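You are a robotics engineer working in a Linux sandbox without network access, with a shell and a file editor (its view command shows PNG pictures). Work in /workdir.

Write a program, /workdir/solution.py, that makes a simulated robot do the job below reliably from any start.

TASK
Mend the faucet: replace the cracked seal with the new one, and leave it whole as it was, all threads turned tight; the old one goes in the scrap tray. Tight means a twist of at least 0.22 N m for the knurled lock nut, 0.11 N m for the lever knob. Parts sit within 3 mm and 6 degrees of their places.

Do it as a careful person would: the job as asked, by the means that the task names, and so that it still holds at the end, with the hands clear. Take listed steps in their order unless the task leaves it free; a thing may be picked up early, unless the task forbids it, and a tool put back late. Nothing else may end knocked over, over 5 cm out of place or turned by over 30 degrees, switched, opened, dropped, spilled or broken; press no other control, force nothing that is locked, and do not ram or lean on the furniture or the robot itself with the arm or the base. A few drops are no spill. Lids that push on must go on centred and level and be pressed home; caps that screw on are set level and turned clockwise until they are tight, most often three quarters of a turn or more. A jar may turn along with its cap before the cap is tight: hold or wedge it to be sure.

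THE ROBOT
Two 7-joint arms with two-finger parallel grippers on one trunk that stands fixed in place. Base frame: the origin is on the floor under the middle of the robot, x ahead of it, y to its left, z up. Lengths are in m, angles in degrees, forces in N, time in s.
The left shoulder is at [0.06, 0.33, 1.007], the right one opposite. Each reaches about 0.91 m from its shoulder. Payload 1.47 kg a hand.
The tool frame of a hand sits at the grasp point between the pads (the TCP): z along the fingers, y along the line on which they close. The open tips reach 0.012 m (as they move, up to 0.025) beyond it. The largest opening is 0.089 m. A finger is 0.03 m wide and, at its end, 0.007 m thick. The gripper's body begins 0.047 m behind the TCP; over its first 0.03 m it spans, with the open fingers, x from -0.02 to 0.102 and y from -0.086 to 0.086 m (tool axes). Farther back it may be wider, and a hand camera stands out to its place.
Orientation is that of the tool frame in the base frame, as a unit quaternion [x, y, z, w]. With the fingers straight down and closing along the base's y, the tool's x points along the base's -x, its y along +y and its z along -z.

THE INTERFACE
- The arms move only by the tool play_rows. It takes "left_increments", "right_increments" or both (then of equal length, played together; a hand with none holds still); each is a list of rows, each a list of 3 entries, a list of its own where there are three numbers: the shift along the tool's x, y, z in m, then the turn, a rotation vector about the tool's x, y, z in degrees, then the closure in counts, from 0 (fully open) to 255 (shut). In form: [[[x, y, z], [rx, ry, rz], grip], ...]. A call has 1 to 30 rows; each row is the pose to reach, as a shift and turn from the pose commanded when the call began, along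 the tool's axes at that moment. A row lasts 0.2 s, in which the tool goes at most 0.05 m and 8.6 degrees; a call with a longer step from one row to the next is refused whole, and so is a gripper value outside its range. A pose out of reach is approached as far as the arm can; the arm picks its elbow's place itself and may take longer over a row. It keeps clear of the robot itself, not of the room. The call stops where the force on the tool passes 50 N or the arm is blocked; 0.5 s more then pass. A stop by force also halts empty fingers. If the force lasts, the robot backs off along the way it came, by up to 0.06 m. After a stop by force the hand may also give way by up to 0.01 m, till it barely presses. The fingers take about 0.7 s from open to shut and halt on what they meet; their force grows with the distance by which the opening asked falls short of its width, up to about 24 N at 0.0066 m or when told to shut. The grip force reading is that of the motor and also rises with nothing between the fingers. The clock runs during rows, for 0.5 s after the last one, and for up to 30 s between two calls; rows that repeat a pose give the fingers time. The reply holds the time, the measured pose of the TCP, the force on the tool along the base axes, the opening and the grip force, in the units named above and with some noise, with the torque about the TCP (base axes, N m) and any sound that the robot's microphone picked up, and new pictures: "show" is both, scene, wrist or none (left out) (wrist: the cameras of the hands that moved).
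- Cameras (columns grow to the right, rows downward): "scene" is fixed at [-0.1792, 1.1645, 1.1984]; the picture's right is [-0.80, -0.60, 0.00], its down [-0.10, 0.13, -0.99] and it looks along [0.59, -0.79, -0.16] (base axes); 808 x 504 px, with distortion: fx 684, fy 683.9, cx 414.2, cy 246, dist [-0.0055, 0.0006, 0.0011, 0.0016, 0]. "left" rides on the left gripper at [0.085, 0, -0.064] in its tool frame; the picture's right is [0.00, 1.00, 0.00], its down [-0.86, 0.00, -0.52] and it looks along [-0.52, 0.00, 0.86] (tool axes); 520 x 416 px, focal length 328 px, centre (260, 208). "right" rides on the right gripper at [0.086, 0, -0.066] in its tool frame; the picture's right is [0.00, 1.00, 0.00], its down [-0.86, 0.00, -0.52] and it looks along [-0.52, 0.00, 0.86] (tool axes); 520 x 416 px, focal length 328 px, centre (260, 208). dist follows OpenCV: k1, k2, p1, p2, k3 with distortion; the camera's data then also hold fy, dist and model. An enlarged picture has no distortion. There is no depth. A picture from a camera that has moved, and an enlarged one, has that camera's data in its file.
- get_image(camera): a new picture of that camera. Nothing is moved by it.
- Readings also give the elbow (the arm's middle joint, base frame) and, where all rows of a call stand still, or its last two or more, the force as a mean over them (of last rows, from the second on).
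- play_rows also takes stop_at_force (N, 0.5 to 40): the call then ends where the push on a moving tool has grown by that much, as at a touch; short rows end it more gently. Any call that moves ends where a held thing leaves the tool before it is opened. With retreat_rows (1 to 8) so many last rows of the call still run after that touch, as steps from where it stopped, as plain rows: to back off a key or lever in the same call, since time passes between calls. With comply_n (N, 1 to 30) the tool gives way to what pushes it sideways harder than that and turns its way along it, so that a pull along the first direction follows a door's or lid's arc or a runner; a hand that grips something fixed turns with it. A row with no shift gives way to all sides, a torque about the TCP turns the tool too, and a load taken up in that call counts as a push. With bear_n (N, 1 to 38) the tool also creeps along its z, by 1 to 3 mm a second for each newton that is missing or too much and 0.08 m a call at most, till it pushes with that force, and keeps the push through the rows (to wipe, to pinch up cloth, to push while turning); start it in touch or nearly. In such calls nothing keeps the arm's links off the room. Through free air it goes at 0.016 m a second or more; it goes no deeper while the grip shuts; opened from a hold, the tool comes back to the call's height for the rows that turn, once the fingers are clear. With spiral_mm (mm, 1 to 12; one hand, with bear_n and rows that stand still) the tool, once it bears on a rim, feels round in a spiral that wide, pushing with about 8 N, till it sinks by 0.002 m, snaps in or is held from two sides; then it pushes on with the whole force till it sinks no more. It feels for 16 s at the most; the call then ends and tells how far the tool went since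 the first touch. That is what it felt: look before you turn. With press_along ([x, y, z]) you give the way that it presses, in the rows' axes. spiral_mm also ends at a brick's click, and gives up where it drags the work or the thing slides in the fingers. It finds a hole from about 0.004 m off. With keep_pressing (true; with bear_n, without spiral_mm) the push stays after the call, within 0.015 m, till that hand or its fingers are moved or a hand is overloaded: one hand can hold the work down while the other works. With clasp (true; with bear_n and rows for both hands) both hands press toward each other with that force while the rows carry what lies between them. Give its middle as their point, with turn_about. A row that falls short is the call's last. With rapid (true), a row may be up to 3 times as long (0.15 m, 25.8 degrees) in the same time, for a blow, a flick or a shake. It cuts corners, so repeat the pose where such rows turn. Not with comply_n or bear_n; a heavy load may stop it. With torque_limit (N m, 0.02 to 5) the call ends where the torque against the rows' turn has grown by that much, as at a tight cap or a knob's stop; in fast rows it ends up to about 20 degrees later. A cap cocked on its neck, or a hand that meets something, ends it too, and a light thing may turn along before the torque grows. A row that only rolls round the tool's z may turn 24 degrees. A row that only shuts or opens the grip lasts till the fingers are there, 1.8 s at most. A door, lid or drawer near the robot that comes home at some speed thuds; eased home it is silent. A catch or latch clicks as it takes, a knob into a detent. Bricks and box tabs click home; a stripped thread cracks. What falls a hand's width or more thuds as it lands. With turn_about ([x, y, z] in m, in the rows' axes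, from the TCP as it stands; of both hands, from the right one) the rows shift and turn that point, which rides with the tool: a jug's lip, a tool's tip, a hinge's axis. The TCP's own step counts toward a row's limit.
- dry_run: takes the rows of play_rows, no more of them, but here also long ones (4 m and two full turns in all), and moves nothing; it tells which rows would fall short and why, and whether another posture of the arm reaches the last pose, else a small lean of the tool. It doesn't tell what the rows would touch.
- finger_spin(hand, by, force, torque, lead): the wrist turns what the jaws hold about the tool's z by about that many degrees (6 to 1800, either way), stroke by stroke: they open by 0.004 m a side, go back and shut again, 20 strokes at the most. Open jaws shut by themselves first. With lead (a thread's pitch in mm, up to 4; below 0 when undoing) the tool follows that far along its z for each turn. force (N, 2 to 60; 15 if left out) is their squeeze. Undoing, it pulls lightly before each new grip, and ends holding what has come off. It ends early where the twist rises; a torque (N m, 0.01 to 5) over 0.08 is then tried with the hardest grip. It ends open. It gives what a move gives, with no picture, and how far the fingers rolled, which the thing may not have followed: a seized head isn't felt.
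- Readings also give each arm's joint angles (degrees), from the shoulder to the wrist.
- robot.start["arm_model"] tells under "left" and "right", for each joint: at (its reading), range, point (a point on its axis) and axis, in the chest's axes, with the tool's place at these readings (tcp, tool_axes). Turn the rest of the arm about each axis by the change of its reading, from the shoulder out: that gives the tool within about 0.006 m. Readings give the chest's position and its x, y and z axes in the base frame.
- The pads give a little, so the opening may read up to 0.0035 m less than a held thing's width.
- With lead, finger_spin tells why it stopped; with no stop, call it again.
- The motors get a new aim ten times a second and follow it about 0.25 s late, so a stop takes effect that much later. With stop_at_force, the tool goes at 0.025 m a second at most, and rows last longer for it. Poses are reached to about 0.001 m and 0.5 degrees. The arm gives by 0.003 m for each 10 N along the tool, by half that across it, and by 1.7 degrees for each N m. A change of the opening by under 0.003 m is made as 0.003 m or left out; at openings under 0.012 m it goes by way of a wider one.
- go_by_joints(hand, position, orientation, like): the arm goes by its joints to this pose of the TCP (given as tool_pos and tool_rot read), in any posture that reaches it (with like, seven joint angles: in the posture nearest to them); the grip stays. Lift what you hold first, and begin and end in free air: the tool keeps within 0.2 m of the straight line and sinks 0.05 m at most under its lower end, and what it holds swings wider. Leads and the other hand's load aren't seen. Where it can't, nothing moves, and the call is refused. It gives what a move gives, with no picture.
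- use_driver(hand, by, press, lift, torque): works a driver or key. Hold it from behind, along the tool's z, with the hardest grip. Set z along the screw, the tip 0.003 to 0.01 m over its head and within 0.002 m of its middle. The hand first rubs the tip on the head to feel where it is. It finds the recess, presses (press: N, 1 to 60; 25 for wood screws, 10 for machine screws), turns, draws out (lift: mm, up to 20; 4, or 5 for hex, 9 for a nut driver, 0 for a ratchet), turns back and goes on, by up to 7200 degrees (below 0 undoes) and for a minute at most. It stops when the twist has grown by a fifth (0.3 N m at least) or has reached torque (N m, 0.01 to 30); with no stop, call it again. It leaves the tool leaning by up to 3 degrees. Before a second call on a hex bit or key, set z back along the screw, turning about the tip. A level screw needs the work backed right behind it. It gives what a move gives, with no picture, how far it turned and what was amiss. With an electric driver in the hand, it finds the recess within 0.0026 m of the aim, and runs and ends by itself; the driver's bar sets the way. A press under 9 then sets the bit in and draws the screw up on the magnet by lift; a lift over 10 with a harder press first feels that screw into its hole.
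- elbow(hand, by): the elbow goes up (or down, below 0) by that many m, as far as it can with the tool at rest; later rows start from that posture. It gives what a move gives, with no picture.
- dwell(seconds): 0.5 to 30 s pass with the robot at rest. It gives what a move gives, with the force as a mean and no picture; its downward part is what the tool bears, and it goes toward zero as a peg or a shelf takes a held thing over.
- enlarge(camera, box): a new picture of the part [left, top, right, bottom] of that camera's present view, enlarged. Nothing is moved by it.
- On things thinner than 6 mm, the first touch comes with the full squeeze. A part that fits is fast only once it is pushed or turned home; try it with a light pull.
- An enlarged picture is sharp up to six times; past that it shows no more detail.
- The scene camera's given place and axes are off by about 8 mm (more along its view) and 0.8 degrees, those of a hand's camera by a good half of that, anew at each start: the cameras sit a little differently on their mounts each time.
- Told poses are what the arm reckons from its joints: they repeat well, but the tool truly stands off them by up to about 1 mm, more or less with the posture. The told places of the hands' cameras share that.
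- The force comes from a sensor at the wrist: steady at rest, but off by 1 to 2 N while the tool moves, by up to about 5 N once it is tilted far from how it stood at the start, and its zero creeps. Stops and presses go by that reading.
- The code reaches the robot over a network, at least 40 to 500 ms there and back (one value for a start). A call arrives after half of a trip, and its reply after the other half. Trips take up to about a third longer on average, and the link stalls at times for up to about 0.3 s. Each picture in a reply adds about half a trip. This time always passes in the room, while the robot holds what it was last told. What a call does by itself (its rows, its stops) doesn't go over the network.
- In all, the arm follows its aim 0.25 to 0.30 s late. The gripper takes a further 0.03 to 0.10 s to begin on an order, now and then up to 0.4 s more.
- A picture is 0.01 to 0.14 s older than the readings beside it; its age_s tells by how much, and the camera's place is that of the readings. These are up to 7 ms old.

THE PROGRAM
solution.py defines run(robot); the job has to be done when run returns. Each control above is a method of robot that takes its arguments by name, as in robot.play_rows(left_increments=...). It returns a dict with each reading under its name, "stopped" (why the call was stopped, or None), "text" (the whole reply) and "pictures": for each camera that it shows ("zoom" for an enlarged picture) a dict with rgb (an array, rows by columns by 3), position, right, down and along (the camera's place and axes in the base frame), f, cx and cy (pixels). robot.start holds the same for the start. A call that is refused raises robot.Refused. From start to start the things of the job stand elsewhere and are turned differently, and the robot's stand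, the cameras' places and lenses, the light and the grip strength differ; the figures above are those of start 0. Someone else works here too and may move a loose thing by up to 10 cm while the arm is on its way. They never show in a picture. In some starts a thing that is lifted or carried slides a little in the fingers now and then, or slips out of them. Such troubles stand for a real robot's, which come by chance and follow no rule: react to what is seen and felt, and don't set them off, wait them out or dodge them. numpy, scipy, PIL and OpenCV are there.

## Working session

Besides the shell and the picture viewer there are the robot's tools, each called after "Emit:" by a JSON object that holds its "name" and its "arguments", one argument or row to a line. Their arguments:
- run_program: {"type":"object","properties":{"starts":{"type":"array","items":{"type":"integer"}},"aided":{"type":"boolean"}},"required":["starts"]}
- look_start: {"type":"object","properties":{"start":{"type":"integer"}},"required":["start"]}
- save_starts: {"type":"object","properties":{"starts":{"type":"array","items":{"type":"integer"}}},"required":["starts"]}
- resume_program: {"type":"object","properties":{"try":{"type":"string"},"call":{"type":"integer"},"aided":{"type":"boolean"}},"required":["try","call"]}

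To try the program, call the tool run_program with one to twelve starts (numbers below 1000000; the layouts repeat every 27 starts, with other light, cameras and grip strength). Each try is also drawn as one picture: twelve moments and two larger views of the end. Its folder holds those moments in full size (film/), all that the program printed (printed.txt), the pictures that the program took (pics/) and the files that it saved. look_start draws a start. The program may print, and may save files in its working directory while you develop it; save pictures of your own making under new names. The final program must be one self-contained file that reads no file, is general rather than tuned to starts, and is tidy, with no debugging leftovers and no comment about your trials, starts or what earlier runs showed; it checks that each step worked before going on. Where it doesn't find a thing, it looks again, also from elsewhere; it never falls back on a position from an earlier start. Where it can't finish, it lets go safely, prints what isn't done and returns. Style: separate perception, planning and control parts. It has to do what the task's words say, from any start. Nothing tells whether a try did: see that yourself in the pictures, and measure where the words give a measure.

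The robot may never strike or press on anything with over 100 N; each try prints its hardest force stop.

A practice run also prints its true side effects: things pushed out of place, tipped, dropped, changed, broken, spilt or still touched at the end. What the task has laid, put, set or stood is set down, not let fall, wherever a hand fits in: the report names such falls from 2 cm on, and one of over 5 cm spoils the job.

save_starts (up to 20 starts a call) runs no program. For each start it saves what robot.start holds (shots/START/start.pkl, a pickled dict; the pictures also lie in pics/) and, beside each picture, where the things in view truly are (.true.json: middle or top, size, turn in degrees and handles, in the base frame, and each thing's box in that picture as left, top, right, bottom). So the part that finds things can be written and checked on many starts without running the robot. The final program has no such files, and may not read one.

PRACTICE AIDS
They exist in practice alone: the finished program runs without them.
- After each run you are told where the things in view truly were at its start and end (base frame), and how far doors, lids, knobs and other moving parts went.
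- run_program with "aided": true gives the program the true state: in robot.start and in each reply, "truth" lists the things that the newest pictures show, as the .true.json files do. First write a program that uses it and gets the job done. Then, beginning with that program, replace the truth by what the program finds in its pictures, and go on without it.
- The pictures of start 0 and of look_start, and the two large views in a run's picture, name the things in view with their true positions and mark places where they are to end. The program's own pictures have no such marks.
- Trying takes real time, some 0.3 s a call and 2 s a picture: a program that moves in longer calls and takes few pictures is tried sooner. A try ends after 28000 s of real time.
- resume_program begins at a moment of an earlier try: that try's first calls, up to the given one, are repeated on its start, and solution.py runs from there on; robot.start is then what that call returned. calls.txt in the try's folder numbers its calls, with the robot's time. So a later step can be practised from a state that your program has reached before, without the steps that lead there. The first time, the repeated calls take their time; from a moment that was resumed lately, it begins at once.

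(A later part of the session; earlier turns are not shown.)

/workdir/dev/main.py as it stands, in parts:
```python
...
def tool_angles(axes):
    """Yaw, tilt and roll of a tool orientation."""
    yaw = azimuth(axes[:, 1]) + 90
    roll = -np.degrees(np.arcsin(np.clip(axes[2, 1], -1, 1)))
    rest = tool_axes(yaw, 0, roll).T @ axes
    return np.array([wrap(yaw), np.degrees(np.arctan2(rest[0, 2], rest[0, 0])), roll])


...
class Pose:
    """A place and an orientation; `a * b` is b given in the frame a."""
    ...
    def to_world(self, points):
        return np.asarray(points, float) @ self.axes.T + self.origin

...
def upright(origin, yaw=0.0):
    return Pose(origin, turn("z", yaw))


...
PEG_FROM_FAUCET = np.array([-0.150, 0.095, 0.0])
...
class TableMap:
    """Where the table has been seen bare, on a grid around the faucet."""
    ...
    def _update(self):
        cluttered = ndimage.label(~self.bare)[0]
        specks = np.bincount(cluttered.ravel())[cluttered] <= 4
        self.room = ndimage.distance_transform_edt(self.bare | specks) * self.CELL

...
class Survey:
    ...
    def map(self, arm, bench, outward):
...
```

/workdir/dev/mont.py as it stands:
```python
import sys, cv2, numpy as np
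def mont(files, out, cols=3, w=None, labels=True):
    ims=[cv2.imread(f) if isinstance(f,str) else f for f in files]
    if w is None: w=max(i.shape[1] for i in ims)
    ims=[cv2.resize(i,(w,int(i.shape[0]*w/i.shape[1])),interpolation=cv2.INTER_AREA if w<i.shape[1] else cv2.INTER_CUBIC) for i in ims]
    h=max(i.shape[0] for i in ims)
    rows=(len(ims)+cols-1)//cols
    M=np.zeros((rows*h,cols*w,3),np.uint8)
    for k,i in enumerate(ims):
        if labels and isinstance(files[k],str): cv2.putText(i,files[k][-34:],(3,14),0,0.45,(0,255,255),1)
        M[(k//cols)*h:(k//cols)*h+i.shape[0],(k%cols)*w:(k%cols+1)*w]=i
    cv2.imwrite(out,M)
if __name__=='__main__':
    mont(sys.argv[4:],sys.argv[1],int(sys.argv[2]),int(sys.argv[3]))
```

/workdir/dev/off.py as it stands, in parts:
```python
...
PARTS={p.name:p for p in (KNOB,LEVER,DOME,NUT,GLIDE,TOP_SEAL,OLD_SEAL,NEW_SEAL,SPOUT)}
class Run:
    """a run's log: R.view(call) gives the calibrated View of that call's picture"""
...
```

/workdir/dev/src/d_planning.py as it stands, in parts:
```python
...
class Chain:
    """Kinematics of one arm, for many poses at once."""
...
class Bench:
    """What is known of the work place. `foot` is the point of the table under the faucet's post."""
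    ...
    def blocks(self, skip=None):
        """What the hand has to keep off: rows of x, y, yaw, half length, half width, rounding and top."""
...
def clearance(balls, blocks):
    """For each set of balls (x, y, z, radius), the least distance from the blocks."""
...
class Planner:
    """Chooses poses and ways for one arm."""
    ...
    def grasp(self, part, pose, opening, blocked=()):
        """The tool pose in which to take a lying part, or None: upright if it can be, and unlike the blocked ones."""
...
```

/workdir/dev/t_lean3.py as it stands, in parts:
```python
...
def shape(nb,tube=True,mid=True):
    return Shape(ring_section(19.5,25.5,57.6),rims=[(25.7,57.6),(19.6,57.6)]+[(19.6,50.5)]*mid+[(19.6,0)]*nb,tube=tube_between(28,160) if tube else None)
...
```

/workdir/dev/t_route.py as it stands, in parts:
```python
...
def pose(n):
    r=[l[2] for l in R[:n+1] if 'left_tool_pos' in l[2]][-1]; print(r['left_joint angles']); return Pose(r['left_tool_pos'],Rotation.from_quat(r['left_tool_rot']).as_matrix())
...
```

Emit:
{"name": "run_program", "arguments": {
  "starts": [14,15,16,17,18,19,20,21,22,23,24,25]
}}

```text
start 14: the program ran to its end; ended at 1535 s after 732 calls; force stops 0; side effects: none; picture: runs/054_start14/film.png
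truly, at the start (base frame, m): new seal middle [0.485, 0.059, 0.744], turned 28.0 degrees; swivel spout middle [0.641, 0.138, 0.868], turned -70.0 degrees; blue top seal middle [0.67, 0.06, 0.871], turned -90.0 degrees; glide ring middle [0.67, 0.06, 0.88], turned -90.0 degrees; dome cover middle [0.67, 0.06, 0.905], turned -90.0 degrees; faucet lever middle [0.67, 0.029, 0.923], turned -90.0 degrees; knurled lock nut middle [0.67, 0.06, 0.891], turned -90.0 degrees; lever knob middle [0.67, 0.06, 0.943], turned -90.0 degrees; cracked seal middle [0.67, 0.06, 0.812], turned -90.0 degrees; scrap tray top [0.542, -0.115, 0.743], turned 76.0 degrees; scrap tray middle [0.542, -0.115, 0.754], turned 76.0 degrees
truly, at the end (base frame, m): new seal middle [0.669, 0.06, 0.812], turned 96.0 degrees; swivel spout middle [0.641, 0.138, 0.868], turned -70.0 degrees; blue top seal middle [0.67, 0.06, 0.871], turned -91.0 degrees; glide ring middle [0.67, 0.059, 0.88], turned -108.0 degrees; dome cover middle [0.67, 0.059, 0.905], turned -89.0 degrees; faucet lever middle [0.67, 0.028, 0.923], turned -89.0 degrees; knurled lock nut middle [0.67, 0.06, 0.891], turned 116.0 degrees; lever knob middle [0.67, 0.06, 0.943], turned -154.0 degrees; cracked seal middle [0.542, -0.11, 0.748], turned 148.0 degrees; scrap tray top [0.542, -0.115, 0.743], turned 76.0 degrees; scrap tray middle [0.542, -0.115, 0.754], turned 76.0 degrees; faucet leaflet middle [0.916, -0.084, 0.873], turned -96.0 degrees; leg socket middle [0.51, -0.447, 0.762], turned 0.0 degrees; cabinet floor panel middle [0.605, -0.672, 0.749], turned -90.0 degrees; leg socket middle [0.51, -0.365, 0.762], turned 0.0 degrees; leg socket middle [0.612, -0.447, 0.762], turned 0.0 degrees
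The faucet is mended.

start 15: the program ran to its end; ended at 1738 s after 769 calls; force stops 0; side effects: none; picture: runs/054_start15/film.png
truly, at the start (base frame, m): new seal middle [0.687, 0.191, 0.744], turned -164.0 degrees; swivel spout middle [0.568, 0.127, 0.868], turned -25.0 degrees; blue top seal middle [0.643, 0.092, 0.871], turned -45.0 degrees; glide ring middle [0.643, 0.092, 0.88], turned -45.0 degrees; dome cover middle [0.643, 0.092, 0.905], turned -45.0 degrees; faucet lever middle [0.666, 0.07, 0.923], turned -45.0 degrees; knurled lock nut middle [0.643, 0.092, 0.891], turned -45.0 degrees; lever knob middle [0.643, 0.092, 0.943], turned -45.0 degrees; cracked seal middle [0.643, 0.092, 0.812], turned -45.0 degrees; scrap tray top [0.827, -0.127, 0.743], turned -45.0 degrees
truly, at the end (base frame, m): new seal middle [0.643, 0.092, 0.812], turned -169.0 degrees; swivel spout middle [0.568, 0.128, 0.868], turned -26.0 degrees; blue top seal middle [0.643, 0.091, 0.871], turned -47.0 degrees; glide ring middle [0.644, 0.091, 0.88], turned -46.0 degrees; dome cover middle [0.643, 0.092, 0.905], turned -45.0 degrees; faucet lever middle [0.666, 0.07, 0.923], turned -44.0 degrees; knurled lock nut middle [0.643, 0.092, 0.891], turned 67.0 degrees; lever knob middle [0.643, 0.092, 0.943], turned -22.0 degrees; cracked seal middle [0.824, -0.128, 0.748], turned -128.0 degrees; scrap tray top [0.827, -0.128, 0.743], turned -45.0 degrees; faucet leaflet middle [0.916, 0.209, 0.873], turned -38.0 degrees; scrap tray middle [0.827, -0.128, 0.754], turned -45.0 degrees
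The faucet is mended.

start 16: the program ran to its end; ended at 1835 s after 915 calls; force stops 0; side effects: none; picture: runs/054_start16/film.png
truly, at the start (base frame, m): new seal middle [0.578, 0.068, 0.744], turned -108.0 degrees; swivel spout middle [0.568, 0.198, 0.868], turned -25.0 degrees; blue top seal middle [0.643, 0.163, 0.871], turned -45.0 degrees; glide ring middle [0.643, 0.163, 0.88], turned -45.0 degrees; dome cover middle [0.644, 0.162, 0.905], turned -45.0 degrees; faucet lever middle [0.666, 0.14, 0.923], turned -45.0 degrees; knurled lock nut middle [0.644, 0.162, 0.891], turned -45.0 degrees; lever knob middle [0.644, 0.162, 0.943], turned -45.0 degrees; cracked seal middle [0.644, 0.162, 0.812], turned -45.0 degrees; scrap tray top [0.827, -0.057, 0.743], turned -45.0 degrees
truly, at the end (base frame, m): new seal middle [0.643, 0.163, 0.812], turned -86.0 degrees; swivel spout middle [0.568, 0.198, 0.868], turned -26.0 degrees; blue top seal middle [0.644, 0.162, 0.871], turned -46.0 degrees; glide ring middle [0.644, 0.162, 0.88], turned -27.0 degrees; dome cover middle [0.644, 0.163, 0.905], turned -46.0 degrees; faucet lever middle [0.666, 0.14, 0.923], turned -45.0 degrees; knurled lock nut middle [0.644, 0.162, 0.891], turned 78.0 degrees; lever knob middle [0.644, 0.162, 0.943], turned -108.0 degrees; cracked seal middle [0.817, -0.055, 0.748], turned -100.0 degrees; scrap tray top [0.828, -0.058, 0.743], turned -45.0 degrees; faucet leaflet middle [0.955, 0.225, 0.873], turned -53.0 degrees; scrap tray middle [0.828, -0.058, 0.754], turned -45.0 degrees
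The faucet is mended.

start 17: the program ran to its end; ended at 1658 s after 747 calls; force stops 0; side effects: none; picture: runs/054_start17/film.png
truly, at the start (base frame, m): new seal middle [0.602, 0.139, 0.744], turned -26.0 degrees; swivel spout middle [0.691, 0.338, 0.868], turned -70.0 degrees; blue top seal middle [0.72, 0.26, 0.871], turned -90.0 degrees; glide ring middle [0.72, 0.26, 0.88], turned -90.0 degrees; dome cover middle [0.72, 0.26, 0.905], turned -90.0 degrees; faucet lever middle [0.72, 0.229, 0.923], turned -90.0 degrees; knurled lock nut middle [0.72, 0.26, 0.891], turned -90.0 degrees; lever knob middle [0.72, 0.26, 0.943], turned -90.0 degrees; cracked seal middle [0.72, 0.26, 0.812], turned -90.0 degrees; scrap tray top [0.695, -0.025, 0.743], turned -90.0 degrees
truly, at the end (base frame, m): new seal middle [0.719, 0.26, 0.812], turned 46.0 degrees; swivel spout middle [0.692, 0.338, 0.868], turned -71.0 degrees; blue top seal middle [0.72, 0.259, 0.871], turned -93.0 degrees; glide ring middle [0.72, 0.259, 0.88], turned -120.0 degrees; dome cover middle [0.72, 0.26, 0.905], turned -89.0 degrees; faucet lever middle [0.721, 0.229, 0.923], turned -89.0 degrees; knurled lock nut middle [0.72, 0.26, 0.891], turned 37.0 degrees; lever knob middle [0.72, 0.26, 0.943], turned -151.0 degrees; cracked seal middle [0.688, -0.026, 0.748], turned -130.0 degrees; scrap tray top [0.696, -0.025, 0.743], turned -90.0 degrees; scrap tray middle [0.696, -0.025, 0.754], turned -90.0 degrees; faucet leaflet middle [1.032, 0.13, 0.873], turned -93.0 degrees
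The faucet is mended.

start 18: the program ran to its end; ended at 1538 s after 767 calls; force stops 0; side effects: none; picture: runs/054_start18/film.png
truly, at the start (base frame, m): new seal middle [0.68, 0.013, 0.744], turned 153.0 degrees; swivel spout middle [0.641, 0.188, 0.868], turned -70.0 degrees; blue top seal middle [0.67, 0.11, 0.871], turned -90.0 degrees; glide ring middle [0.67, 0.11, 0.88], turned -90.0 degrees; dome cover middle [0.67, 0.11, 0.905], turned -90.0 degrees; faucet lever middle [0.67, 0.079, 0.923], turned -90.0 degrees; knurled lock nut middle [0.67, 0.11, 0.891], turned -90.0 degrees; lever knob middle [0.67, 0.11, 0.943], turned -90.0 degrees; cracked seal middle [0.67, 0.11, 0.812], turned -90.0 degrees; scrap tray top [0.678, -0.113, 0.743], turned 18.0 degrees; leg socket middle [0.51, -0.315, 0.762], turned 0.0 degrees
truly, at the end (base frame, m): swivel spout middle [0.643, 0.189, 0.868], turned -71.0 degrees; glide ring middle [0.67, 0.109, 0.88], turned -91.0 degrees; dome cover middle [0.67, 0.11, 0.905], turned -105.0 degrees; faucet lever middle [0.67, 0.078, 0.923], turned -90.0 degrees; knurled lock nut middle [0.67, 0.11, 0.891], turned 42.0 degrees; lever knob middle [0.67, 0.11, 0.943], turned -149.0 degrees; cracked seal middle [0.676, -0.106, 0.748], turned 163.0 degrees; scrap tray top [0.678, -0.113, 0.743], turned 18.0 degrees; scrap tray middle [0.678, -0.113, 0.754], turned 18.0 degrees; leg socket middle [0.51, -0.397, 0.762], turned 0.0 degrees; cabinet floor panel middle [0.605, -0.622, 0.749], turned -90.0 degrees
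The faucet is mended.

start 19: the program ran to its end; ended at 1530 s after 719 calls; force stops 0; side effects: none; picture: runs/054_start19/film.png
truly, at the start (base frame, m): new seal middle [0.656, 0.041, 0.744], turned -95.0 degrees; swivel spout middle [0.641, 0.288, 0.868], turned -70.0 degrees; blue top seal middle [0.67, 0.21, 0.871], turned -90.0 degrees; glide ring middle [0.67, 0.21, 0.88], turned -90.0 degrees; dome cover middle [0.67, 0.21, 0.905], turned -90.0 degrees; faucet lever middle [0.67, 0.179, 0.923], turned -90.0 degrees; knurled lock nut middle [0.67, 0.21, 0.891], turned -90.0 degrees; lever knob middle [0.67, 0.21, 0.943], turned -90.0 degrees; cracked seal middle [0.67, 0.21, 0.812], turned -90.0 degrees; scrap tray top [0.645, -0.075, 0.743], turned -90.0 degrees; leg socket middle [0.51, -0.215, 0.762], turned 0.0 degrees
truly, at the end (base frame, m): new seal middle [0.669, 0.21, 0.813], turned -25.0 degrees; swivel spout middle [0.642, 0.288, 0.868], turned -71.0 degrees; blue top seal middle [0.67, 0.209, 0.871], turned -91.0 degrees; glide ring middle [0.67, 0.209, 0.88], turned -91.0 degrees; dome cover middle [0.67, 0.21, 0.905], turned -103.0 degrees; faucet lever middle [0.67, 0.179, 0.923], turned -90.0 degrees; knurled lock nut middle [0.67, 0.21, 0.891], turned 19.0 degrees; lever knob middle [0.67, 0.21, 0.943], turned -147.0 degrees; cracked seal middle [0.645, -0.066, 0.748], turned 146.0 degrees; scrap tray top [0.645, -0.075, 0.743], turned -90.0 degrees; cabinet floor panel middle [0.605, -0.522, 0.749], turned -90.0 degrees; scrap tray middle [0.645, -0.075, 0.754], turned -90.0 degrees; cabinet leg middle [0.655, -0.742, 0.787], turned -90.0 degrees
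The faucet is mended.

start 20: the program ran to its end; ended at 1513 s after 790 calls; force stops 0; side effects: none; picture: runs/054_start20/film.png
truly, at the start (base frame, m): new seal middle [0.593, -0.026, 0.744], turned -154.0 degrees; swivel spout middle [0.568, 0.198, 0.868], turned -25.0 degrees; blue top seal middle [0.643, 0.163, 0.871], turned -45.0 degrees; glide ring middle [0.643, 0.163, 0.88], turned -45.0 degrees; dome cover middle [0.643, 0.163, 0.905], turned -45.0 degrees; faucet lever middle [0.666, 0.14, 0.923], turned -45.0 degrees; knurled lock nut middle [0.643, 0.163, 0.891], turned -45.0 degrees; lever knob middle [0.643, 0.163, 0.943], turned -45.0 degrees; cracked seal middle [0.643, 0.163, 0.812], turned -45.0 degrees; scrap tray top [0.827, -0.057, 0.743], turned -45.0 degrees
truly, at the end (base frame, m): new seal middle [0.643, 0.162, 0.812], turned -93.0 degrees; swivel spout middle [0.568, 0.199, 0.868], turned -26.0 degrees; blue top seal middle [0.643, 0.162, 0.871], turned -49.0 degrees; glide ring middle [0.644, 0.162, 0.88], turned -43.0 degrees; dome cover middle [0.644, 0.163, 0.905], turned -45.0 degrees; faucet lever middle [0.666, 0.141, 0.923], turned -44.0 degrees; knurled lock nut middle [0.643, 0.163, 0.891], turned 75.0 degrees; lever knob middle [0.643, 0.163, 0.943], turned 72.0 degrees; cracked seal middle [0.821, -0.055, 0.748], turned -98.0 degrees; scrap tray top [0.827, -0.058, 0.743], turned -45.0 degrees
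The faucet is mended.

start 21: the program ran to its end; ended at 1784 s after 752 calls; force stops 0; side effects: none; picture: runs/054_start21/film.png
truly, at the start (base frame, m): new seal middle [0.53, 0.072, 0.744], turned 117.0 degrees; swivel spout middle [0.641, 0.238, 0.868], turned -70.0 degrees; blue top seal middle [0.67, 0.16, 0.871], turned -90.0 degrees; glide ring middle [0.67, 0.16, 0.88], turned -90.0 degrees; dome cover middle [0.67, 0.16, 0.905], turned -90.0 degrees; faucet lever middle [0.67, 0.129, 0.923], turned -90.0 degrees; knurled lock nut middle [0.67, 0.16, 0.891], turned -90.0 degrees; lever knob middle [0.67, 0.16, 0.943], turned -90.0 degrees; cracked seal middle [0.67, 0.16, 0.812], turned -90.0 degrees; scrap tray top [0.645, -0.125, 0.743], turned -90.0 degrees
truly, at the end (base frame, m): new seal middle [0.669, 0.16, 0.812], turned -175.0 degrees; swivel spout middle [0.643, 0.239, 0.868], turned -71.0 degrees; blue top seal middle [0.67, 0.159, 0.871], turned -91.0 degrees; glide ring middle [0.67, 0.159, 0.88], turned -106.0 degrees; dome cover middle [0.671, 0.16, 0.905], turned -90.0 degrees; faucet lever middle [0.67, 0.128, 0.923], turned -90.0 degrees; knurled lock nut middle [0.67, 0.16, 0.891], turned 26.0 degrees; lever knob middle [0.67, 0.16, 0.943], turned 115.0 degrees; cracked seal middle [0.638, -0.125, 0.748], turned -138.0 degrees; scrap tray top [0.646, -0.126, 0.743], turned -90.0 degrees; cabinet floor panel middle [0.605, -0.572, 0.749], turned -90.0 degrees; scrap tray middle [0.646, -0.126, 0.754], turned -90.0 degrees; faucet leaflet middle [0.949, -0.022, 0.873], turned -71.0 degrees; leg socket middle [0.51, -0.347, 0.762], turned 0.0 degrees
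The faucet is mended.

start 22: the program ran to its end; ended at 1699 s after 864 calls; force stops 0; side effects: none; picture: runs/054_start22/film.png
truly, at the start (base frame, m): new seal middle [0.663, 0.394, 0.744], turned -119.0 degrees; swivel spout middle [0.641, 0.288, 0.868], turned -70.0 degrees; blue top seal middle [0.67, 0.21, 0.871], turned -90.0 degrees; glide ring middle [0.67, 0.21, 0.88], turned -90.0 degrees; dome cover middle [0.67, 0.21, 0.905], turned -90.0 degrees; faucet lever middle [0.67, 0.179, 0.923], turned -90.0 degrees; knurled lock nut middle [0.67, 0.21, 0.891], turned -90.0 degrees; lever knob middle [0.67, 0.21, 0.943], turned -90.0 degrees; cracked seal middle [0.67, 0.21, 0.812], turned -90.0 degrees; scrap tray top [0.645, -0.075, 0.743], turned -90.0 degrees
truly, at the end (base frame, m): new seal middle [0.669, 0.21, 0.812], turned 55.0 degrees; swivel spout middle [0.641, 0.288, 0.868], turned -70.0 degrees; glide ring middle [0.67, 0.209, 0.88], turned -90.0 degrees; dome cover middle [0.67, 0.21, 0.905], turned -86.0 degrees; faucet lever middle [0.67, 0.179, 0.923], turned -90.0 degrees; knurled lock nut middle [0.67, 0.21, 0.891], turned -170.0 degrees; lever knob middle [0.67, 0.21, 0.943], turned -150.0 degrees; cracked seal middle [0.636, -0.077, 0.748], turned -127.0 degrees; scrap tray top [0.646, -0.075, 0.743], turned -90.0 degrees; cabinet floor panel middle [0.605, -0.522, 0.749], turned -90.0 degrees; scrap tray middle [0.646, -0.075, 0.754], turned -90.0 degrees
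The faucet is mended.

start 23: the program ran to its end; ended at 1493 s after 735 calls; force stops 0; side effects: none; picture: runs/054_start23/film.png
truly, at the start (base frame, m): new seal middle [0.713, -0.101, 0.744], turned -95.0 degrees; swivel spout middle [0.641, 0.188, 0.868], turned -70.0 degrees; blue top seal middle [0.67, 0.11, 0.871], turned -90.0 degrees; glide ring middle [0.67, 0.11, 0.88], turned -90.0 degrees; dome cover middle [0.67, 0.11, 0.905], turned -90.0 degrees; faucet lever middle [0.67, 0.079, 0.923], turned -90.0 degrees; knurled lock nut middle [0.67, 0.11, 0.891], turned -90.0 degrees; lever knob middle [0.67, 0.11, 0.943], turned -90.0 degrees; cracked seal middle [0.67, 0.11, 0.812], turned -90.0 degrees; scrap tray top [0.574, -0.115, 0.743], turned -46.0 degrees
truly, at the end (base frame, m): new seal middle [0.67, 0.111, 0.812], turned 33.0 degrees; swivel spout middle [0.643, 0.189, 0.868], turned -71.0 degrees; blue top seal middle [0.67, 0.11, 0.871], turned -91.0 degrees; glide ring middle [0.67, 0.109, 0.88], turned -91.0 degrees; dome cover middle [0.67, 0.11, 0.905], turned -89.0 degrees; faucet lever middle [0.67, 0.079, 0.923], turned -90.0 degrees; knurled lock nut middle [0.67, 0.11, 0.891], turned 20.0 degrees; lever knob middle [0.67, 0.11, 0.943], turned 17.0 degrees; cracked seal middle [0.566, -0.118, 0.748], turned -123.0 degrees; scrap tray top [0.574, -0.115, 0.743], turned -46.0 degrees; scrap tray middle [0.574, -0.115, 0.754], turned -46.0 degrees; leg socket middle [0.51, -0.397, 0.762], turned 0.0 degrees; cabinet floor panel middle [0.605, -0.622, 0.749], turned -90.0 degrees
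The faucet is mended.

start 24: the program ran to its end; ended at 722 s after 411 calls; force stops 0; side effects: none; picture: runs/054_start24/film.png
truly, at the start (base frame, m): new seal middle [0.589, 0.321, 0.744], turned 175.0 degrees; swivel spout middle [0.568, 0.41, 0.868], turned -25.0 degrees; blue top seal middle [0.644, 0.375, 0.871], turned -45.0 degrees; glide ring middle [0.644, 0.375, 0.88], turned -45.0 degrees; dome cover middle [0.644, 0.375, 0.905], turned -45.0 degrees; faucet lever middle [0.666, 0.352, 0.923], turned -45.0 degrees; knurled lock nut middle [0.644, 0.375, 0.891], turned -45.0 degrees; lever knob middle [0.644, 0.375, 0.943], turned -45.0 degrees; cracked seal middle [0.644, 0.375, 0.812], turned -45.0 degrees; scrap tray top [0.696, 0.218, 0.743], turned -64.0 degrees
truly, at the end (base frame, m): new seal middle [0.589, 0.321, 0.744], turned 175.0 degrees; swivel spout middle [0.558, 0.618, 0.801], turned -56.0 degrees; blue top seal middle [0.604, 0.548, 0.807], turned -76.0 degrees; glide ring middle [0.667, 0.08, 0.744], turned -85.0 degrees; dome cover middle [0.572, 0.176, 0.747], turned -67.0 degrees; faucet lever middle [0.504, 0.591, 0.751], turned 30.0 degrees; lever knob middle [0.525, 0.255, 0.75], turned 29.0 degrees; cracked seal middle [0.689, 0.211, 0.748], turned -53.0 degrees; scrap tray top [0.696, 0.218, 0.743], turned -64.0 degrees; scrap tray middle [0.696, 0.218, 0.754], turned -64.0 degrees; faucet leaflet middle [0.962, 0.434, 0.873], turned -42.0 degrees
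Stopped: the new seal cannot be got at. Not done: fit the new seal; put back the spout and its top seal; put back the glide ring; put back the knurled lock nut; put back the dome cover; put back the faucet lever; put back the lever knob; take the hand clear.

start 25: the program ran to its end; ended at 1518 s after 743 calls; force stops 0; side effects: none; picture: runs/054_start25/film.png
truly, at the start (base frame, m): new seal middle [0.744, 0.043, 0.744], turned 28.0 degrees; swivel spout middle [0.641, 0.238, 0.868], turned -70.0 degrees; glide ring middle [0.67, 0.16, 0.88], turned -90.0 degrees; dome cover middle [0.67, 0.16, 0.905], turned -90.0 degrees; faucet lever middle [0.67, 0.129, 0.923], turned -90.0 degrees; knurled lock nut middle [0.67, 0.16, 0.891], turned -90.0 degrees; lever knob middle [0.67, 0.16, 0.943], turned -90.0 degrees; cracked seal middle [0.67, 0.16, 0.812], turned -90.0 degrees; scrap tray top [0.645, -0.125, 0.743], turned -90.0 degrees; leg socket middle [0.51, -0.265, 0.762], turned 0.0 degrees
truly, at the end (base frame, m): swivel spout middle [0.642, 0.238, 0.868], turned -71.0 degrees; glide ring middle [0.67, 0.16, 0.88], turned -90.0 degrees; dome cover middle [0.67, 0.16, 0.905], turned -90.0 degrees; faucet lever middle [0.669, 0.128, 0.923], turned -90.0 degrees; knurled lock nut middle [0.67, 0.16, 0.891], turned 26.0 degrees; lever knob middle [0.67, 0.16, 0.943], turned -148.0 degrees; cracked seal middle [0.642, -0.117, 0.748], turned 153.0 degrees; scrap tray top [0.645, -0.125, 0.743], turned -90.0 degrees; cabinet floor panel middle [0.605, -0.572, 0.749], turned -90.0 degrees; scrap tray middle [0.645, -0.125, 0.754], turned -90.0 degrees; leg socket middle [0.51, -0.347, 0.762], turned 0.0 degrees
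The faucet is mended.
```

View /workdir/runs/054_start24/film.png

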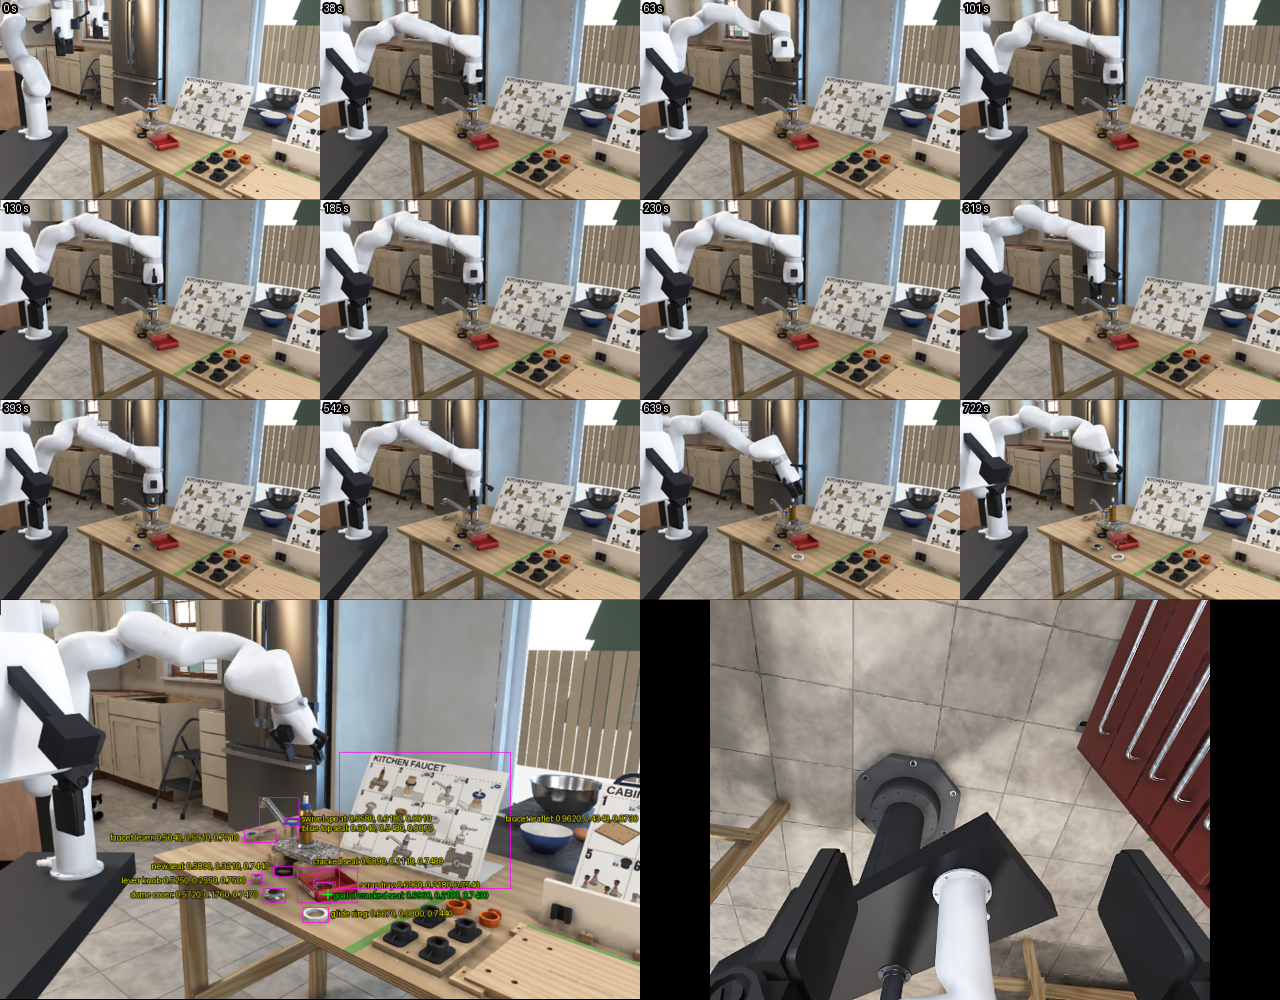

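```bash
cd /workdir; cp solution.py dev/solution_054.py; ls runs/054_start24 runs/054_start24/pics | head -60; tail -12 runs/054_start24/calls.txt | cut -c1-200
```

```text
runs/054_start24:
calls.txt
film
film.png
pics
printed.txt
solution.py

runs/054_start24/pics:
000_left.json
000_left.png
000_right.json
000_right.png
000_scene.json
000_scene.png
001_right.json
001_right.png
005_left.json
005_left.png
007_zoom.json
007_zoom.png
012_zoom.json
012_zoom.png
016_zoom.json
016_zoom.png
020_zoom.json
020_zoom.png
024_zoom.json
024_zoom.png
028_zoom.json
028_zoom.png
041_left.json
041_left.png
044_left.json
044_left.png
049_left.json
049_left.png
167_left.json
167_left.png
174_zoom.json
174_zoom.png
190_left.json
190_left.png
197_zoom.json
197_zoom.png
218_left.json
218_left.png
224_zoom.json
224_zoom.png
334_left.json
334_left.png
340_zoom.json
340_zoom.png
359_left.json
359_left.png
365_zoom.json
365_zoom.png
372_zoom.json
372_zoom.png
379_left.json
400 705.3 s play_rows
401 707.5 s play_rows
402 708.9 s play_rows
403 710.1 s play_rows
404 710.2 s enlarge
405 711.8 s play_rows
406 713.0 s play_rows
407 715.2 s play_rows
408 716.5 s play_rows
409 719.1 s play_rows
410 720.1 s play_rows
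411 721.7 s play_rows
```

```bash
cd /workdir; ls runs/054_start24/pics | grep png | tail -22 | tr '\n' ' '; python3 - <<'E'
from PIL import Image
d='/workdir/runs/054_start24/pics/'
ims=[Image.open(d+n).convert('RGB').resize((650,520)) for n in ('005_left.png','041_left.png','044_left.png','049_left.png')]
m=Image.new('RGB',(1300,1040))
for i,im in enumerate(ims): m.paste(im,((i%2)*650,(i//2)*520))
m.save('/workdir/dev/a.png')
E
cat dev/off.py; cat dev/t_smoke.py
```

```text
167_left.png 174_zoom.png 190_left.png 197_zoom.png 218_left.png 224_zoom.png 334_left.png 340_zoom.png 359_left.png 365_zoom.png 372_zoom.png 379_left.png 383_zoom.png 385_zoom.png 391_zoom.png 394_zoom.png 403_zoom.png 408_left.png 417_zoom.png 437_left.png 444_zoom.png 455_zoom.png """offline helpers"""
import main,pickle,glob,json,re
from main import *
from mont import mont
np.set_printoptions(precision=4,suppress=True,linewidth=200,legacy='1.25')
def verbose(on=True): main.trace=(lambda *a: print('   ',*[f'{x:.4g}' if isinstance(x,float) else f'<{x.origin.round(4)} yaw {x.yaw:.1f} lean {x.lean:.1f}>' if isinstance(x,Pose) else x for x in a])) if on else (lambda *a:None)
def pic(path):
    d=json.load(open(path.replace('.png','.json'))); d['rgb']=cv2.imread(path)[:,:,::-1].copy(); return d
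def camera_of(start):
    d=pickle.load(open(f'/workdir/shots/{start}/start.pkl','rb'))
    return HandCamera(d['pictures']['left'],Pose(d['left_tool_pos'],Rotation.from_quat(d['left_tool_rot']).as_matrix()))
def draw(view,items,bodies=(),zoom=1):
    im=np.ascontiguousarray(cv2.resize(view.rgb[:,:,::-1].astype(np.uint8),None,fx=zoom,fy=zoom,interpolation=cv2.INTER_CUBIC))
    for shape,pose,*col in items:
        P,D=shape.edges(pose.to_local(view.pose.origin)); W=pose.to_world(P); ok=~hidden(view,W,[(shape,pose),*bodies])
        for u in (view.project(W[ok])+.5)*zoom-.5: cv2.circle(im,(int(u[0]*16),int(u[1]*16)),16,col[0] if col else (0,255,0),-1,cv2.LINE_AA,4)
    return im
def rim_map(items,rs,zs,arc=None):
    """items: (view,pose); mean edge support of circles (r,z) in mm"""
    M=np.zeros((len(zs),len(rs))); a=np.linspace(0,360,120,endpoint=False)
    for v,pose in items:
        aa=a if arc is None else azimuth(pose.to_local(v.pose.origin))+np.linspace(*arc,60)
        for i,r in enumerate(rs):
            M[:,i]+=edge_support(v,r/1000*heading(aa),heading(aa+90),pose,np.array([slide(pose.axes[:,2]*z/1000) for z in zs]),1,.12)
    return M/len(items)
def rim_peaks(M,rs,zs,n=10):
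    pk=np.argwhere(ndimage.maximum_filter(M,7)==M); pk=sorted(pk,key=lambda p:-M[tuple(p)])[:n]
    return [(round(float(rs[j]),1),round(float(zs[i]),1),round(float(M[i,j]),2)) for i,j in pk]
PARTS={p.name:p for p in (KNOB,LEVER,DOME,NUT,GLIDE,TOP_SEAL,OLD_SEAL,NEW_SEAL,SPOUT)}
class Run:
    """a run's log: R.view(call) gives the calibrated View of that call's picture"""
    def __init__(s,name):
        s.dir=(glob.glob(f'/workdir/runs/{name}')+glob.glob(f'/workdir/runs/{name}*'))[0]; s.S=pickle.load(open(s.dir+'/log.pkl','rb')); s.log=s.S['log']
        st=s.log[0][2]; s.state=pickle.loads(s.S['extra'][min(s.S['extra'])]) if s.S['extra'] else None
        s.side=s.state['side'] if s.state else 'left'
        s.cam=HandCamera(pic(s.dir+f'/pics/000_{s.side}.png'),Pose(st[s.side+'_tool_pos'],Rotation.from_quat(st[s.side+'_tool_rot']).as_matrix()))
        if s.state: s.cam.mount=Pose(*s.state['mount']); s.cam.wood=s.state['wood']; s.foot=s.state['foot']
        files=sorted(f for f in glob.glob(s.dir+'/pics/*.png') if not f.split('/')[-1].startswith('000')); files.sort(key=lambda f:int(f.split('/')[-1].split('_')[0]))
        calls=[i for i,l in enumerate(s.log) if i and l[2].get('pictures')]
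        s.files=dict(zip(calls,files[-len(calls):]))
    def view(s,n):
        w=[l[2][s.side+'_gripper_width'] for l in s.log[:n+1] if s.side+'_gripper_width' in l[2]][-1]
        return s.cam.view(pic(s.files[n]),w)
    def truth(s,n): return {t['name']:t for t in s.log[n][2].get('truth') or []}
    def bench(s,n):
        d=pickle.loads(s.S['extra'][max(k for k in s.S['extra'] if k<=n)]); b=Bench(d['foot'],TableMap(d['foot']),*d['yaws'],d['peg'],d['tray'] and Pose(*d['tray']),{PARTS[k]:Pose(*v) for k,v in d['places'].items()})
        b.table.bare=d['bare']; b.table._update(); return b
def known_views(runs,part):
    """(kind,view,pose) with the part at a known height"""
    out=[]
    for R in runs:
        txt=open(R.dir+'/trace.txt').read().split('\n'); last=None
        for i,l in enumerate(txt):
            m=re.match(rf'\[(\d+) \d+s\] lying {part.name} <\[(.*?)\] yaw (\S+) .*> (\S+) True',l)
            if m and int(m[1])>45: last=upright(np.array(m[2].split(),float),float(m[3])); out.append(('far',R.view(int(m[1])),last))
            m=re.match(rf'\[(\d+) \d+s\] grip {part.name}',l)
            if m:
                n=int(m[1])+1
                if any(x.startswith(f'[{n} ') and 'held' in x for x in txt[i:i+9]):
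                    v=R.view(n)
                    if v.tool.origin[2]<.8: out.append(('near',v,last))
    return out
from off import *
R=Run('049_start63'); st=R.log[0][2]
chest=Pose(st['chest position'],np.array(st['chest axes']).T); ch=Chain(st['arm_model']['left'],chest)
b=R.bench(320); P=Planner(ch,R.cam,b)
print(P.peg_pose().yaw,P.steep_yaw())
h=Hold(OLD_SEAL, Pose([0.003, 0, 0.016], tool_axes(0, 25).T),.02); g=P.over_tray(h); print(g.origin,tool_angles(g.axes),(g*h.pose).origin,b.tray.origin)
print([p.origin for p in P.route(tool_pose(b.foot+UP*.25,0,30),g.shifted(UP*.1),.05)])
h=Hold(NUT,grip_pose(NUT,np.zeros(3),0).inverse(),.05); print(P.parking(h,ch).origin)
print(P.grasp(NUT,b.places[NUT],.06).origin,P.viewpoint(b.foot,.33).origin)
v=R.view(339); print(fit_held(v,SPOUT.shape,SPOUT_HELD,.006,6,.06,np.zeros(3)).score)
print(find_tray(R.view(29),b.foot[2]).origin)
```

View /workdir/dev/a.png

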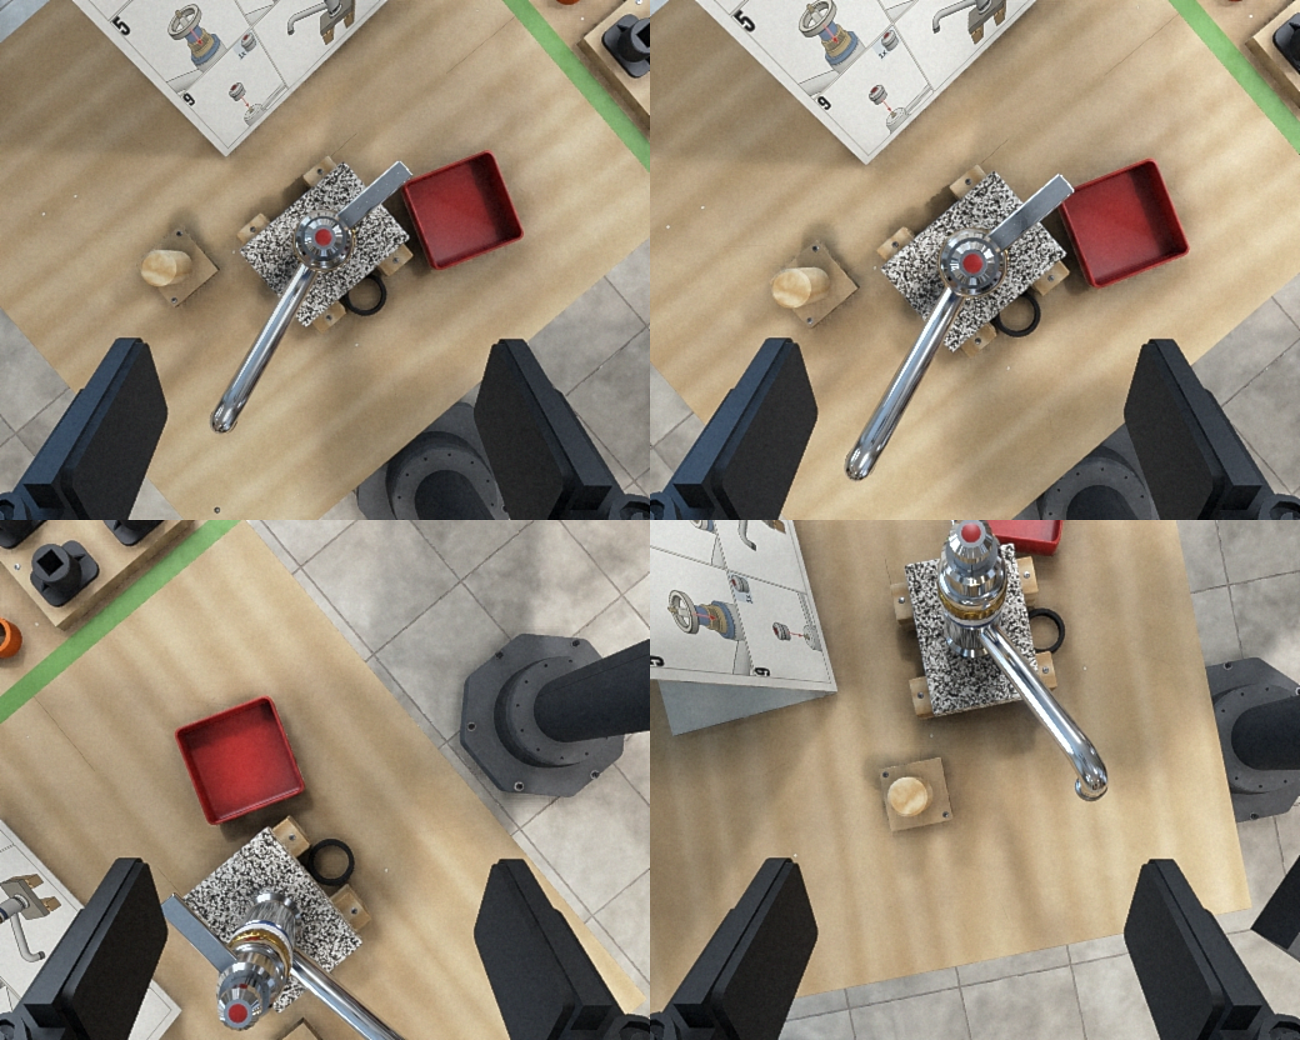

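```bash
cd /workdir/dev; nproc; cat > t_nook.py <<'E'
from off import *
import sys
from multiprocessing import Pool
R=Run('049_start63'); st=R.log[0][2]
chest=Pose(st['chest position'],np.array(st['chest axes']).T); CH={s:Chain(st['arm_model'][s],chest) for s in('left','right')}
def bench(foot,yaw):
    b=Bench(np.array(foot),TableMap(np.array(foot)),yaw); b.peg=upright(b.foot,yaw).to_world(PEG_FROM_FAUCET)
    b.table.bare[:]=clearance(np.pad(b.table.points.reshape(-1,1,3),((0,0),(0,0),(0,1))),b.blocks()).reshape(b.table.bare.shape)>.004
    b.table._update(); return b
XS=np.arange(-.12,.121,.01)
def row(a):
    foot,yaw,name,y=a; part=PARTS[name]; b=bench(foot,yaw); P=Planner(CH['left'],R.cam,b); out=''
    for x in XS:
        b.places={}; pose=Pose(upright(b.foot,yaw).to_world([x,y,0])); B=b.blocks()
        ball=np.array([[[*pose.origin,part.shape.radius]]])
        if clearance(ball,B[1:])[0]<0 or (abs(x)<.075 and abs(y)<.055): out+='# '; continue
        b.places={part:pose}; op=part.width+.013
        g=P.grasp(part,pose,op)
        if g is not None: out+='. ' if tool_angles(g.axes)[1]<1 else 't '
        elif hasattr(P,'drag') and P.drag(part,op): out+='d '
        else: out+='X '
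    return out
if __name__=='__main__':
  with Pool(6) as p:
    for name in sys.argv[1:]:
        ys=np.arange(.11,-.111,-.01)
        cols=[p.map(row,[(f,yw,name,y) for y in ys]) for f,yw in (((.67,.16,.74),-90),((.644,.375,.74),-45))]
        print(name)
        for y,l,r in zip(ys,*cols): print(f'{y:5.2f}',l,' | ',r)
E
time OMP_NUM_THREADS=1 python3 t_nook.py "new seal" "lever knob"
python3 - <<'E'
import numpy as np,glob,json
L={14:(.485,.059,.67,.06,-90),15:(.687,.191,.643,.092,-45),16:(.578,.068,.643,.163,-45),17:(.602,.139,.72,.26,-90),18:(.68,.013,.67,.11,-90),19:(.656,.041,.67,.21,-90),20:(.593,-.026,.643,.163,-45),21:(.53,.072,.67,.16,-90),22:(.663,.394,.67,.21,-90),23:(.713,-.101,.67,.11,-90),24:(.589,.321,.644,.375,-45),25:(.744,.043,.67,.16,-90)}
for k,(x,y,fx,fy,a) in L.items():
    a=np.radians(a); d=np.array([x-fx,y-fy]); print(k,np.round([d@[np.cos(a),np.sin(a)],d@[-np.sin(a),np.cos(a)]],3),end='; ')
E
```

```text
2
new seal
 0.11 # # # # X t t t t t t t t t t t t t t t t t t t t   |  # # # # . . . . . . . . . . . . . . . . t t t t t 
 0.10 # # # # # # # # # # t t X t t # # # # # # t t t t   |  # # # # # # # # # # . . X . . # # # # # # t t t t 
 0.09 # # # # # # # # # # # X X X # # # # # # # # t t t   |  # # # # # # # # # # # X X X # # # # # # # # t t t 
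 0.08 # # # # # # # # # # # # X # # # # # # # # # t t t   |  # # # # # # # # # # # # X # # # # # # # # # . t t 
 0.07 # # # # # # # # # # # # X # # # # # # # # # t t t   |  # # # # # # # # # # # # X # # # # # # # # # . . . 
 0.06 # # # # # # # # # # # # X # # # # # # # # # t t t   |  # # # # # # # # # # # # X # # # # # # # # # . . . 
 0.05 # # # # # # # # # # # # # # # # # # # # # # . . t   |  # # # # # # # # # # # # # # # # # # # # # # . . . 
 0.04 # # # # # # # # # # # # # # # # # # # # # # . . .   |  # # # # # # # # # # # # # # # # # # # # # # . . . 
 0.03 . . . # # # # # # # # # # # # # # # # # # # . . .   |  t t . # # # # # # # # # # # # # # # # # # # . . . 
 0.02 t t . # # # # # # # # # # # # # # # # # # # X . .   |  t t . # # # # # # # # # # # # # # # # # # # . . . 
 0.01 . . t # # # # # # # # # # # # # # # # # # # X . .   |  . . . # # # # # # # # # # # # # # # # # # # . . . 
 0.00 . . t # # # # # # # # # # # # # # # # # # # X . .   |  . . . # # # # # # # # # # # # # # # # # # # . . . 
-0.01 . . t # # # # # # # # # # # # # # # # # # # X . .   |  . . . # # # # # # # # # # # # # # # # # # # . . . 
-0.02 . . t # # # # # # # # # # # # # # # # # # # X . .   |  . . t # # # # # # # # # # # # # # # # # # # . . . 
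-0.03 . . . # # # # # # # # # # # # # # # # # # # . . .   |  . . . # # # # # # # # # # # # # # # # # # # . . . 
-0.04 . . . # # # # # # # # # # # # # # # # # # # . . .   |  . . . # # # # # # # # # # # # # # # # # # # . . . 
-0.05 . . . # # # # # # # # # # # # # # # # # # # . . .   |  . . . # # # # # # # # # # # # # # # # # # # . . . 
-0.06 . . . # # # # # # # # # X # # # # # # # # # . . .   |  . . . # # # # # # # # # X # # # # # # # # # . . . 
-0.07 . . . # # # # # # # # # X # # # # # # # # # . . .   |  . . . # # # # # # # # # X # # # # # # # # # . . . 
-0.08 . . . # # # # # # # # # X # # # # # # # # # . . .   |  . . . # # # # # # # # # X # # # # # # # # # . . . 
-0.09 . . . # # # # # # # # t X X # # # # # # # # . . .   |  . . . # # # # # # # # t X t # # # # # # # # . . . 
-0.10 . . . . # # # # # # . . X t t # # # # # # . . . .   |  . . . . # # # # # # . . . . . # # # # # # . . . . 
-0.11 . . . . . . . . . . . . . . . . . . . . . . . . .   |  . . . . . . . . . . . . . . . . . . . . . . . . . 
lever knob
 0.11 # # t t t t t t t t t t t t t t t t t t t t t t t   |  # # t . . . . . . . . . . . . . . . . . t t t t t 
 0.10 # # t . . . t t t t t t t t t t t t t t t t t t t   |  # # t . . . . . . . . . . . . . . . . . . t t t t 
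 0.09 # # t . . # # # # # X X X X X # # # # # t t t t t   |  # # t . . # # # # # . . . . . # # # # # . . t t t 
 0.08 # # t . # # # # # # X X X X X # # # # # # t t t t   |  # # t . # # # # # # X X X X X # # # # # # . . t t 
 0.07 # # . . # # # # # # X X X X X # # # # # # t t t t   |  # # . . # # # # # # X X X X X # # # # # # . . . t 
 0.06 # # . t # # # # # # X X X X X # # # # # # X t t t   |  # # . X # # # # # # X X X X X # # # # # # X . . . 
 0.05 # # . X # # # # # # # # # # # # # # # # # X . . t   |  # # . X # # # # # # # # # # # # # # # # # X . . . 
 0.04 . t . X # # # # # # # # # # # # # # # # # X . . .   |  . . . X # # # # # # # # # # # # # # # # # X . . . 
 0.03 . . . X # # # # # # # # # # # # # # # # # X . . .   |  . . . X # # # # # # # # # # # # # # # # # X . . . 
 0.02 . . t X # # # # # # # # # # # # # # # # # X X . .   |  . . . X # # # # # # # # # # # # # # # # # X . . . 
 0.01 . . t X # # # # # # # # # # # # # # # # # X X . .   |  . . . X # # # # # # # # # # # # # # # # # X . . . 
 0.00 . . t X # # # # # # # # # # # # # # # # # X X . .   |  . . . X # # # # # # # # # # # # # # # # # X . . . 
-0.01 . . t X # # # # # # # # # # # # # # # # # X t . .   |  . . . X # # # # # # # # # # # # # # # # # X . . . 
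-0.02 . . t X # # # # # # # # # # # # # # # # # X t . .   |  . . . X # # # # # # # # # # # # # # # # # X . . . 
-0.03 . . t X # # # # # # # # # # # # # # # # # X t . .   |  . . . X # # # # # # # # # # # # # # # # # X . . . 
-0.04 . . . t # # # # # # # # # # # # # # # # # X . . .   |  . . . X # # # # # # # # # # # # # # # # # X . . . 
-0.05 . . . t # # # # # # # # # # # # # # # # # X . . .   |  . . . t # # # # # # # # # # # # # # # # # X . . . 
-0.06 . . . t # # # # # # X X X X X # # # # # # t . . .   |  . . . t # # # # # # X X X X X # # # # # # t . . . 
-0.07 . . . . # # # # # # X X X X X # # # # # # . . . .   |  . . . t # # # # # # X X X X X # # # # # # . . . . 
-0.08 . . . . # # # # # # X X t X X # # # # # # . . . .   |  . . . t # # # # # # X X t X X # # # # # # . . . . 
-0.09 . . . . . # # # # # t t t t t # # # # # . . . . .   |  . . . . t # # # # # . t . t t # # # # # . . . . . 
-0.10 . . . . . . . . . . . . . . . . . . . . . . . . .   |  . . . . . . . . . . . . . . . . . . . . . . . . . 
-0.11 . . . . . . . . . . . . . . . . . . . . . . . . .   |  . . . . . . . . . . . . . . . . . . . . . . . . . 
14 [ 0.001 -0.185]; 15 [-0.039  0.101]; 16 [ 0.021 -0.113]; 17 [ 0.121 -0.118]; 18 [0.097 0.01 ]; 19 [ 0.169 -0.014]; 20 [ 0.098 -0.169]; 21 [ 0.088 -0.14 ]; 22 [-0.184 -0.007]; 23 [0.211 0.043]; 24 [-0.001 -0.077]; 25 [0.117 0.074]; 
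real	0m23.452s
user	0m42.319s
sys	0m1.051s
```

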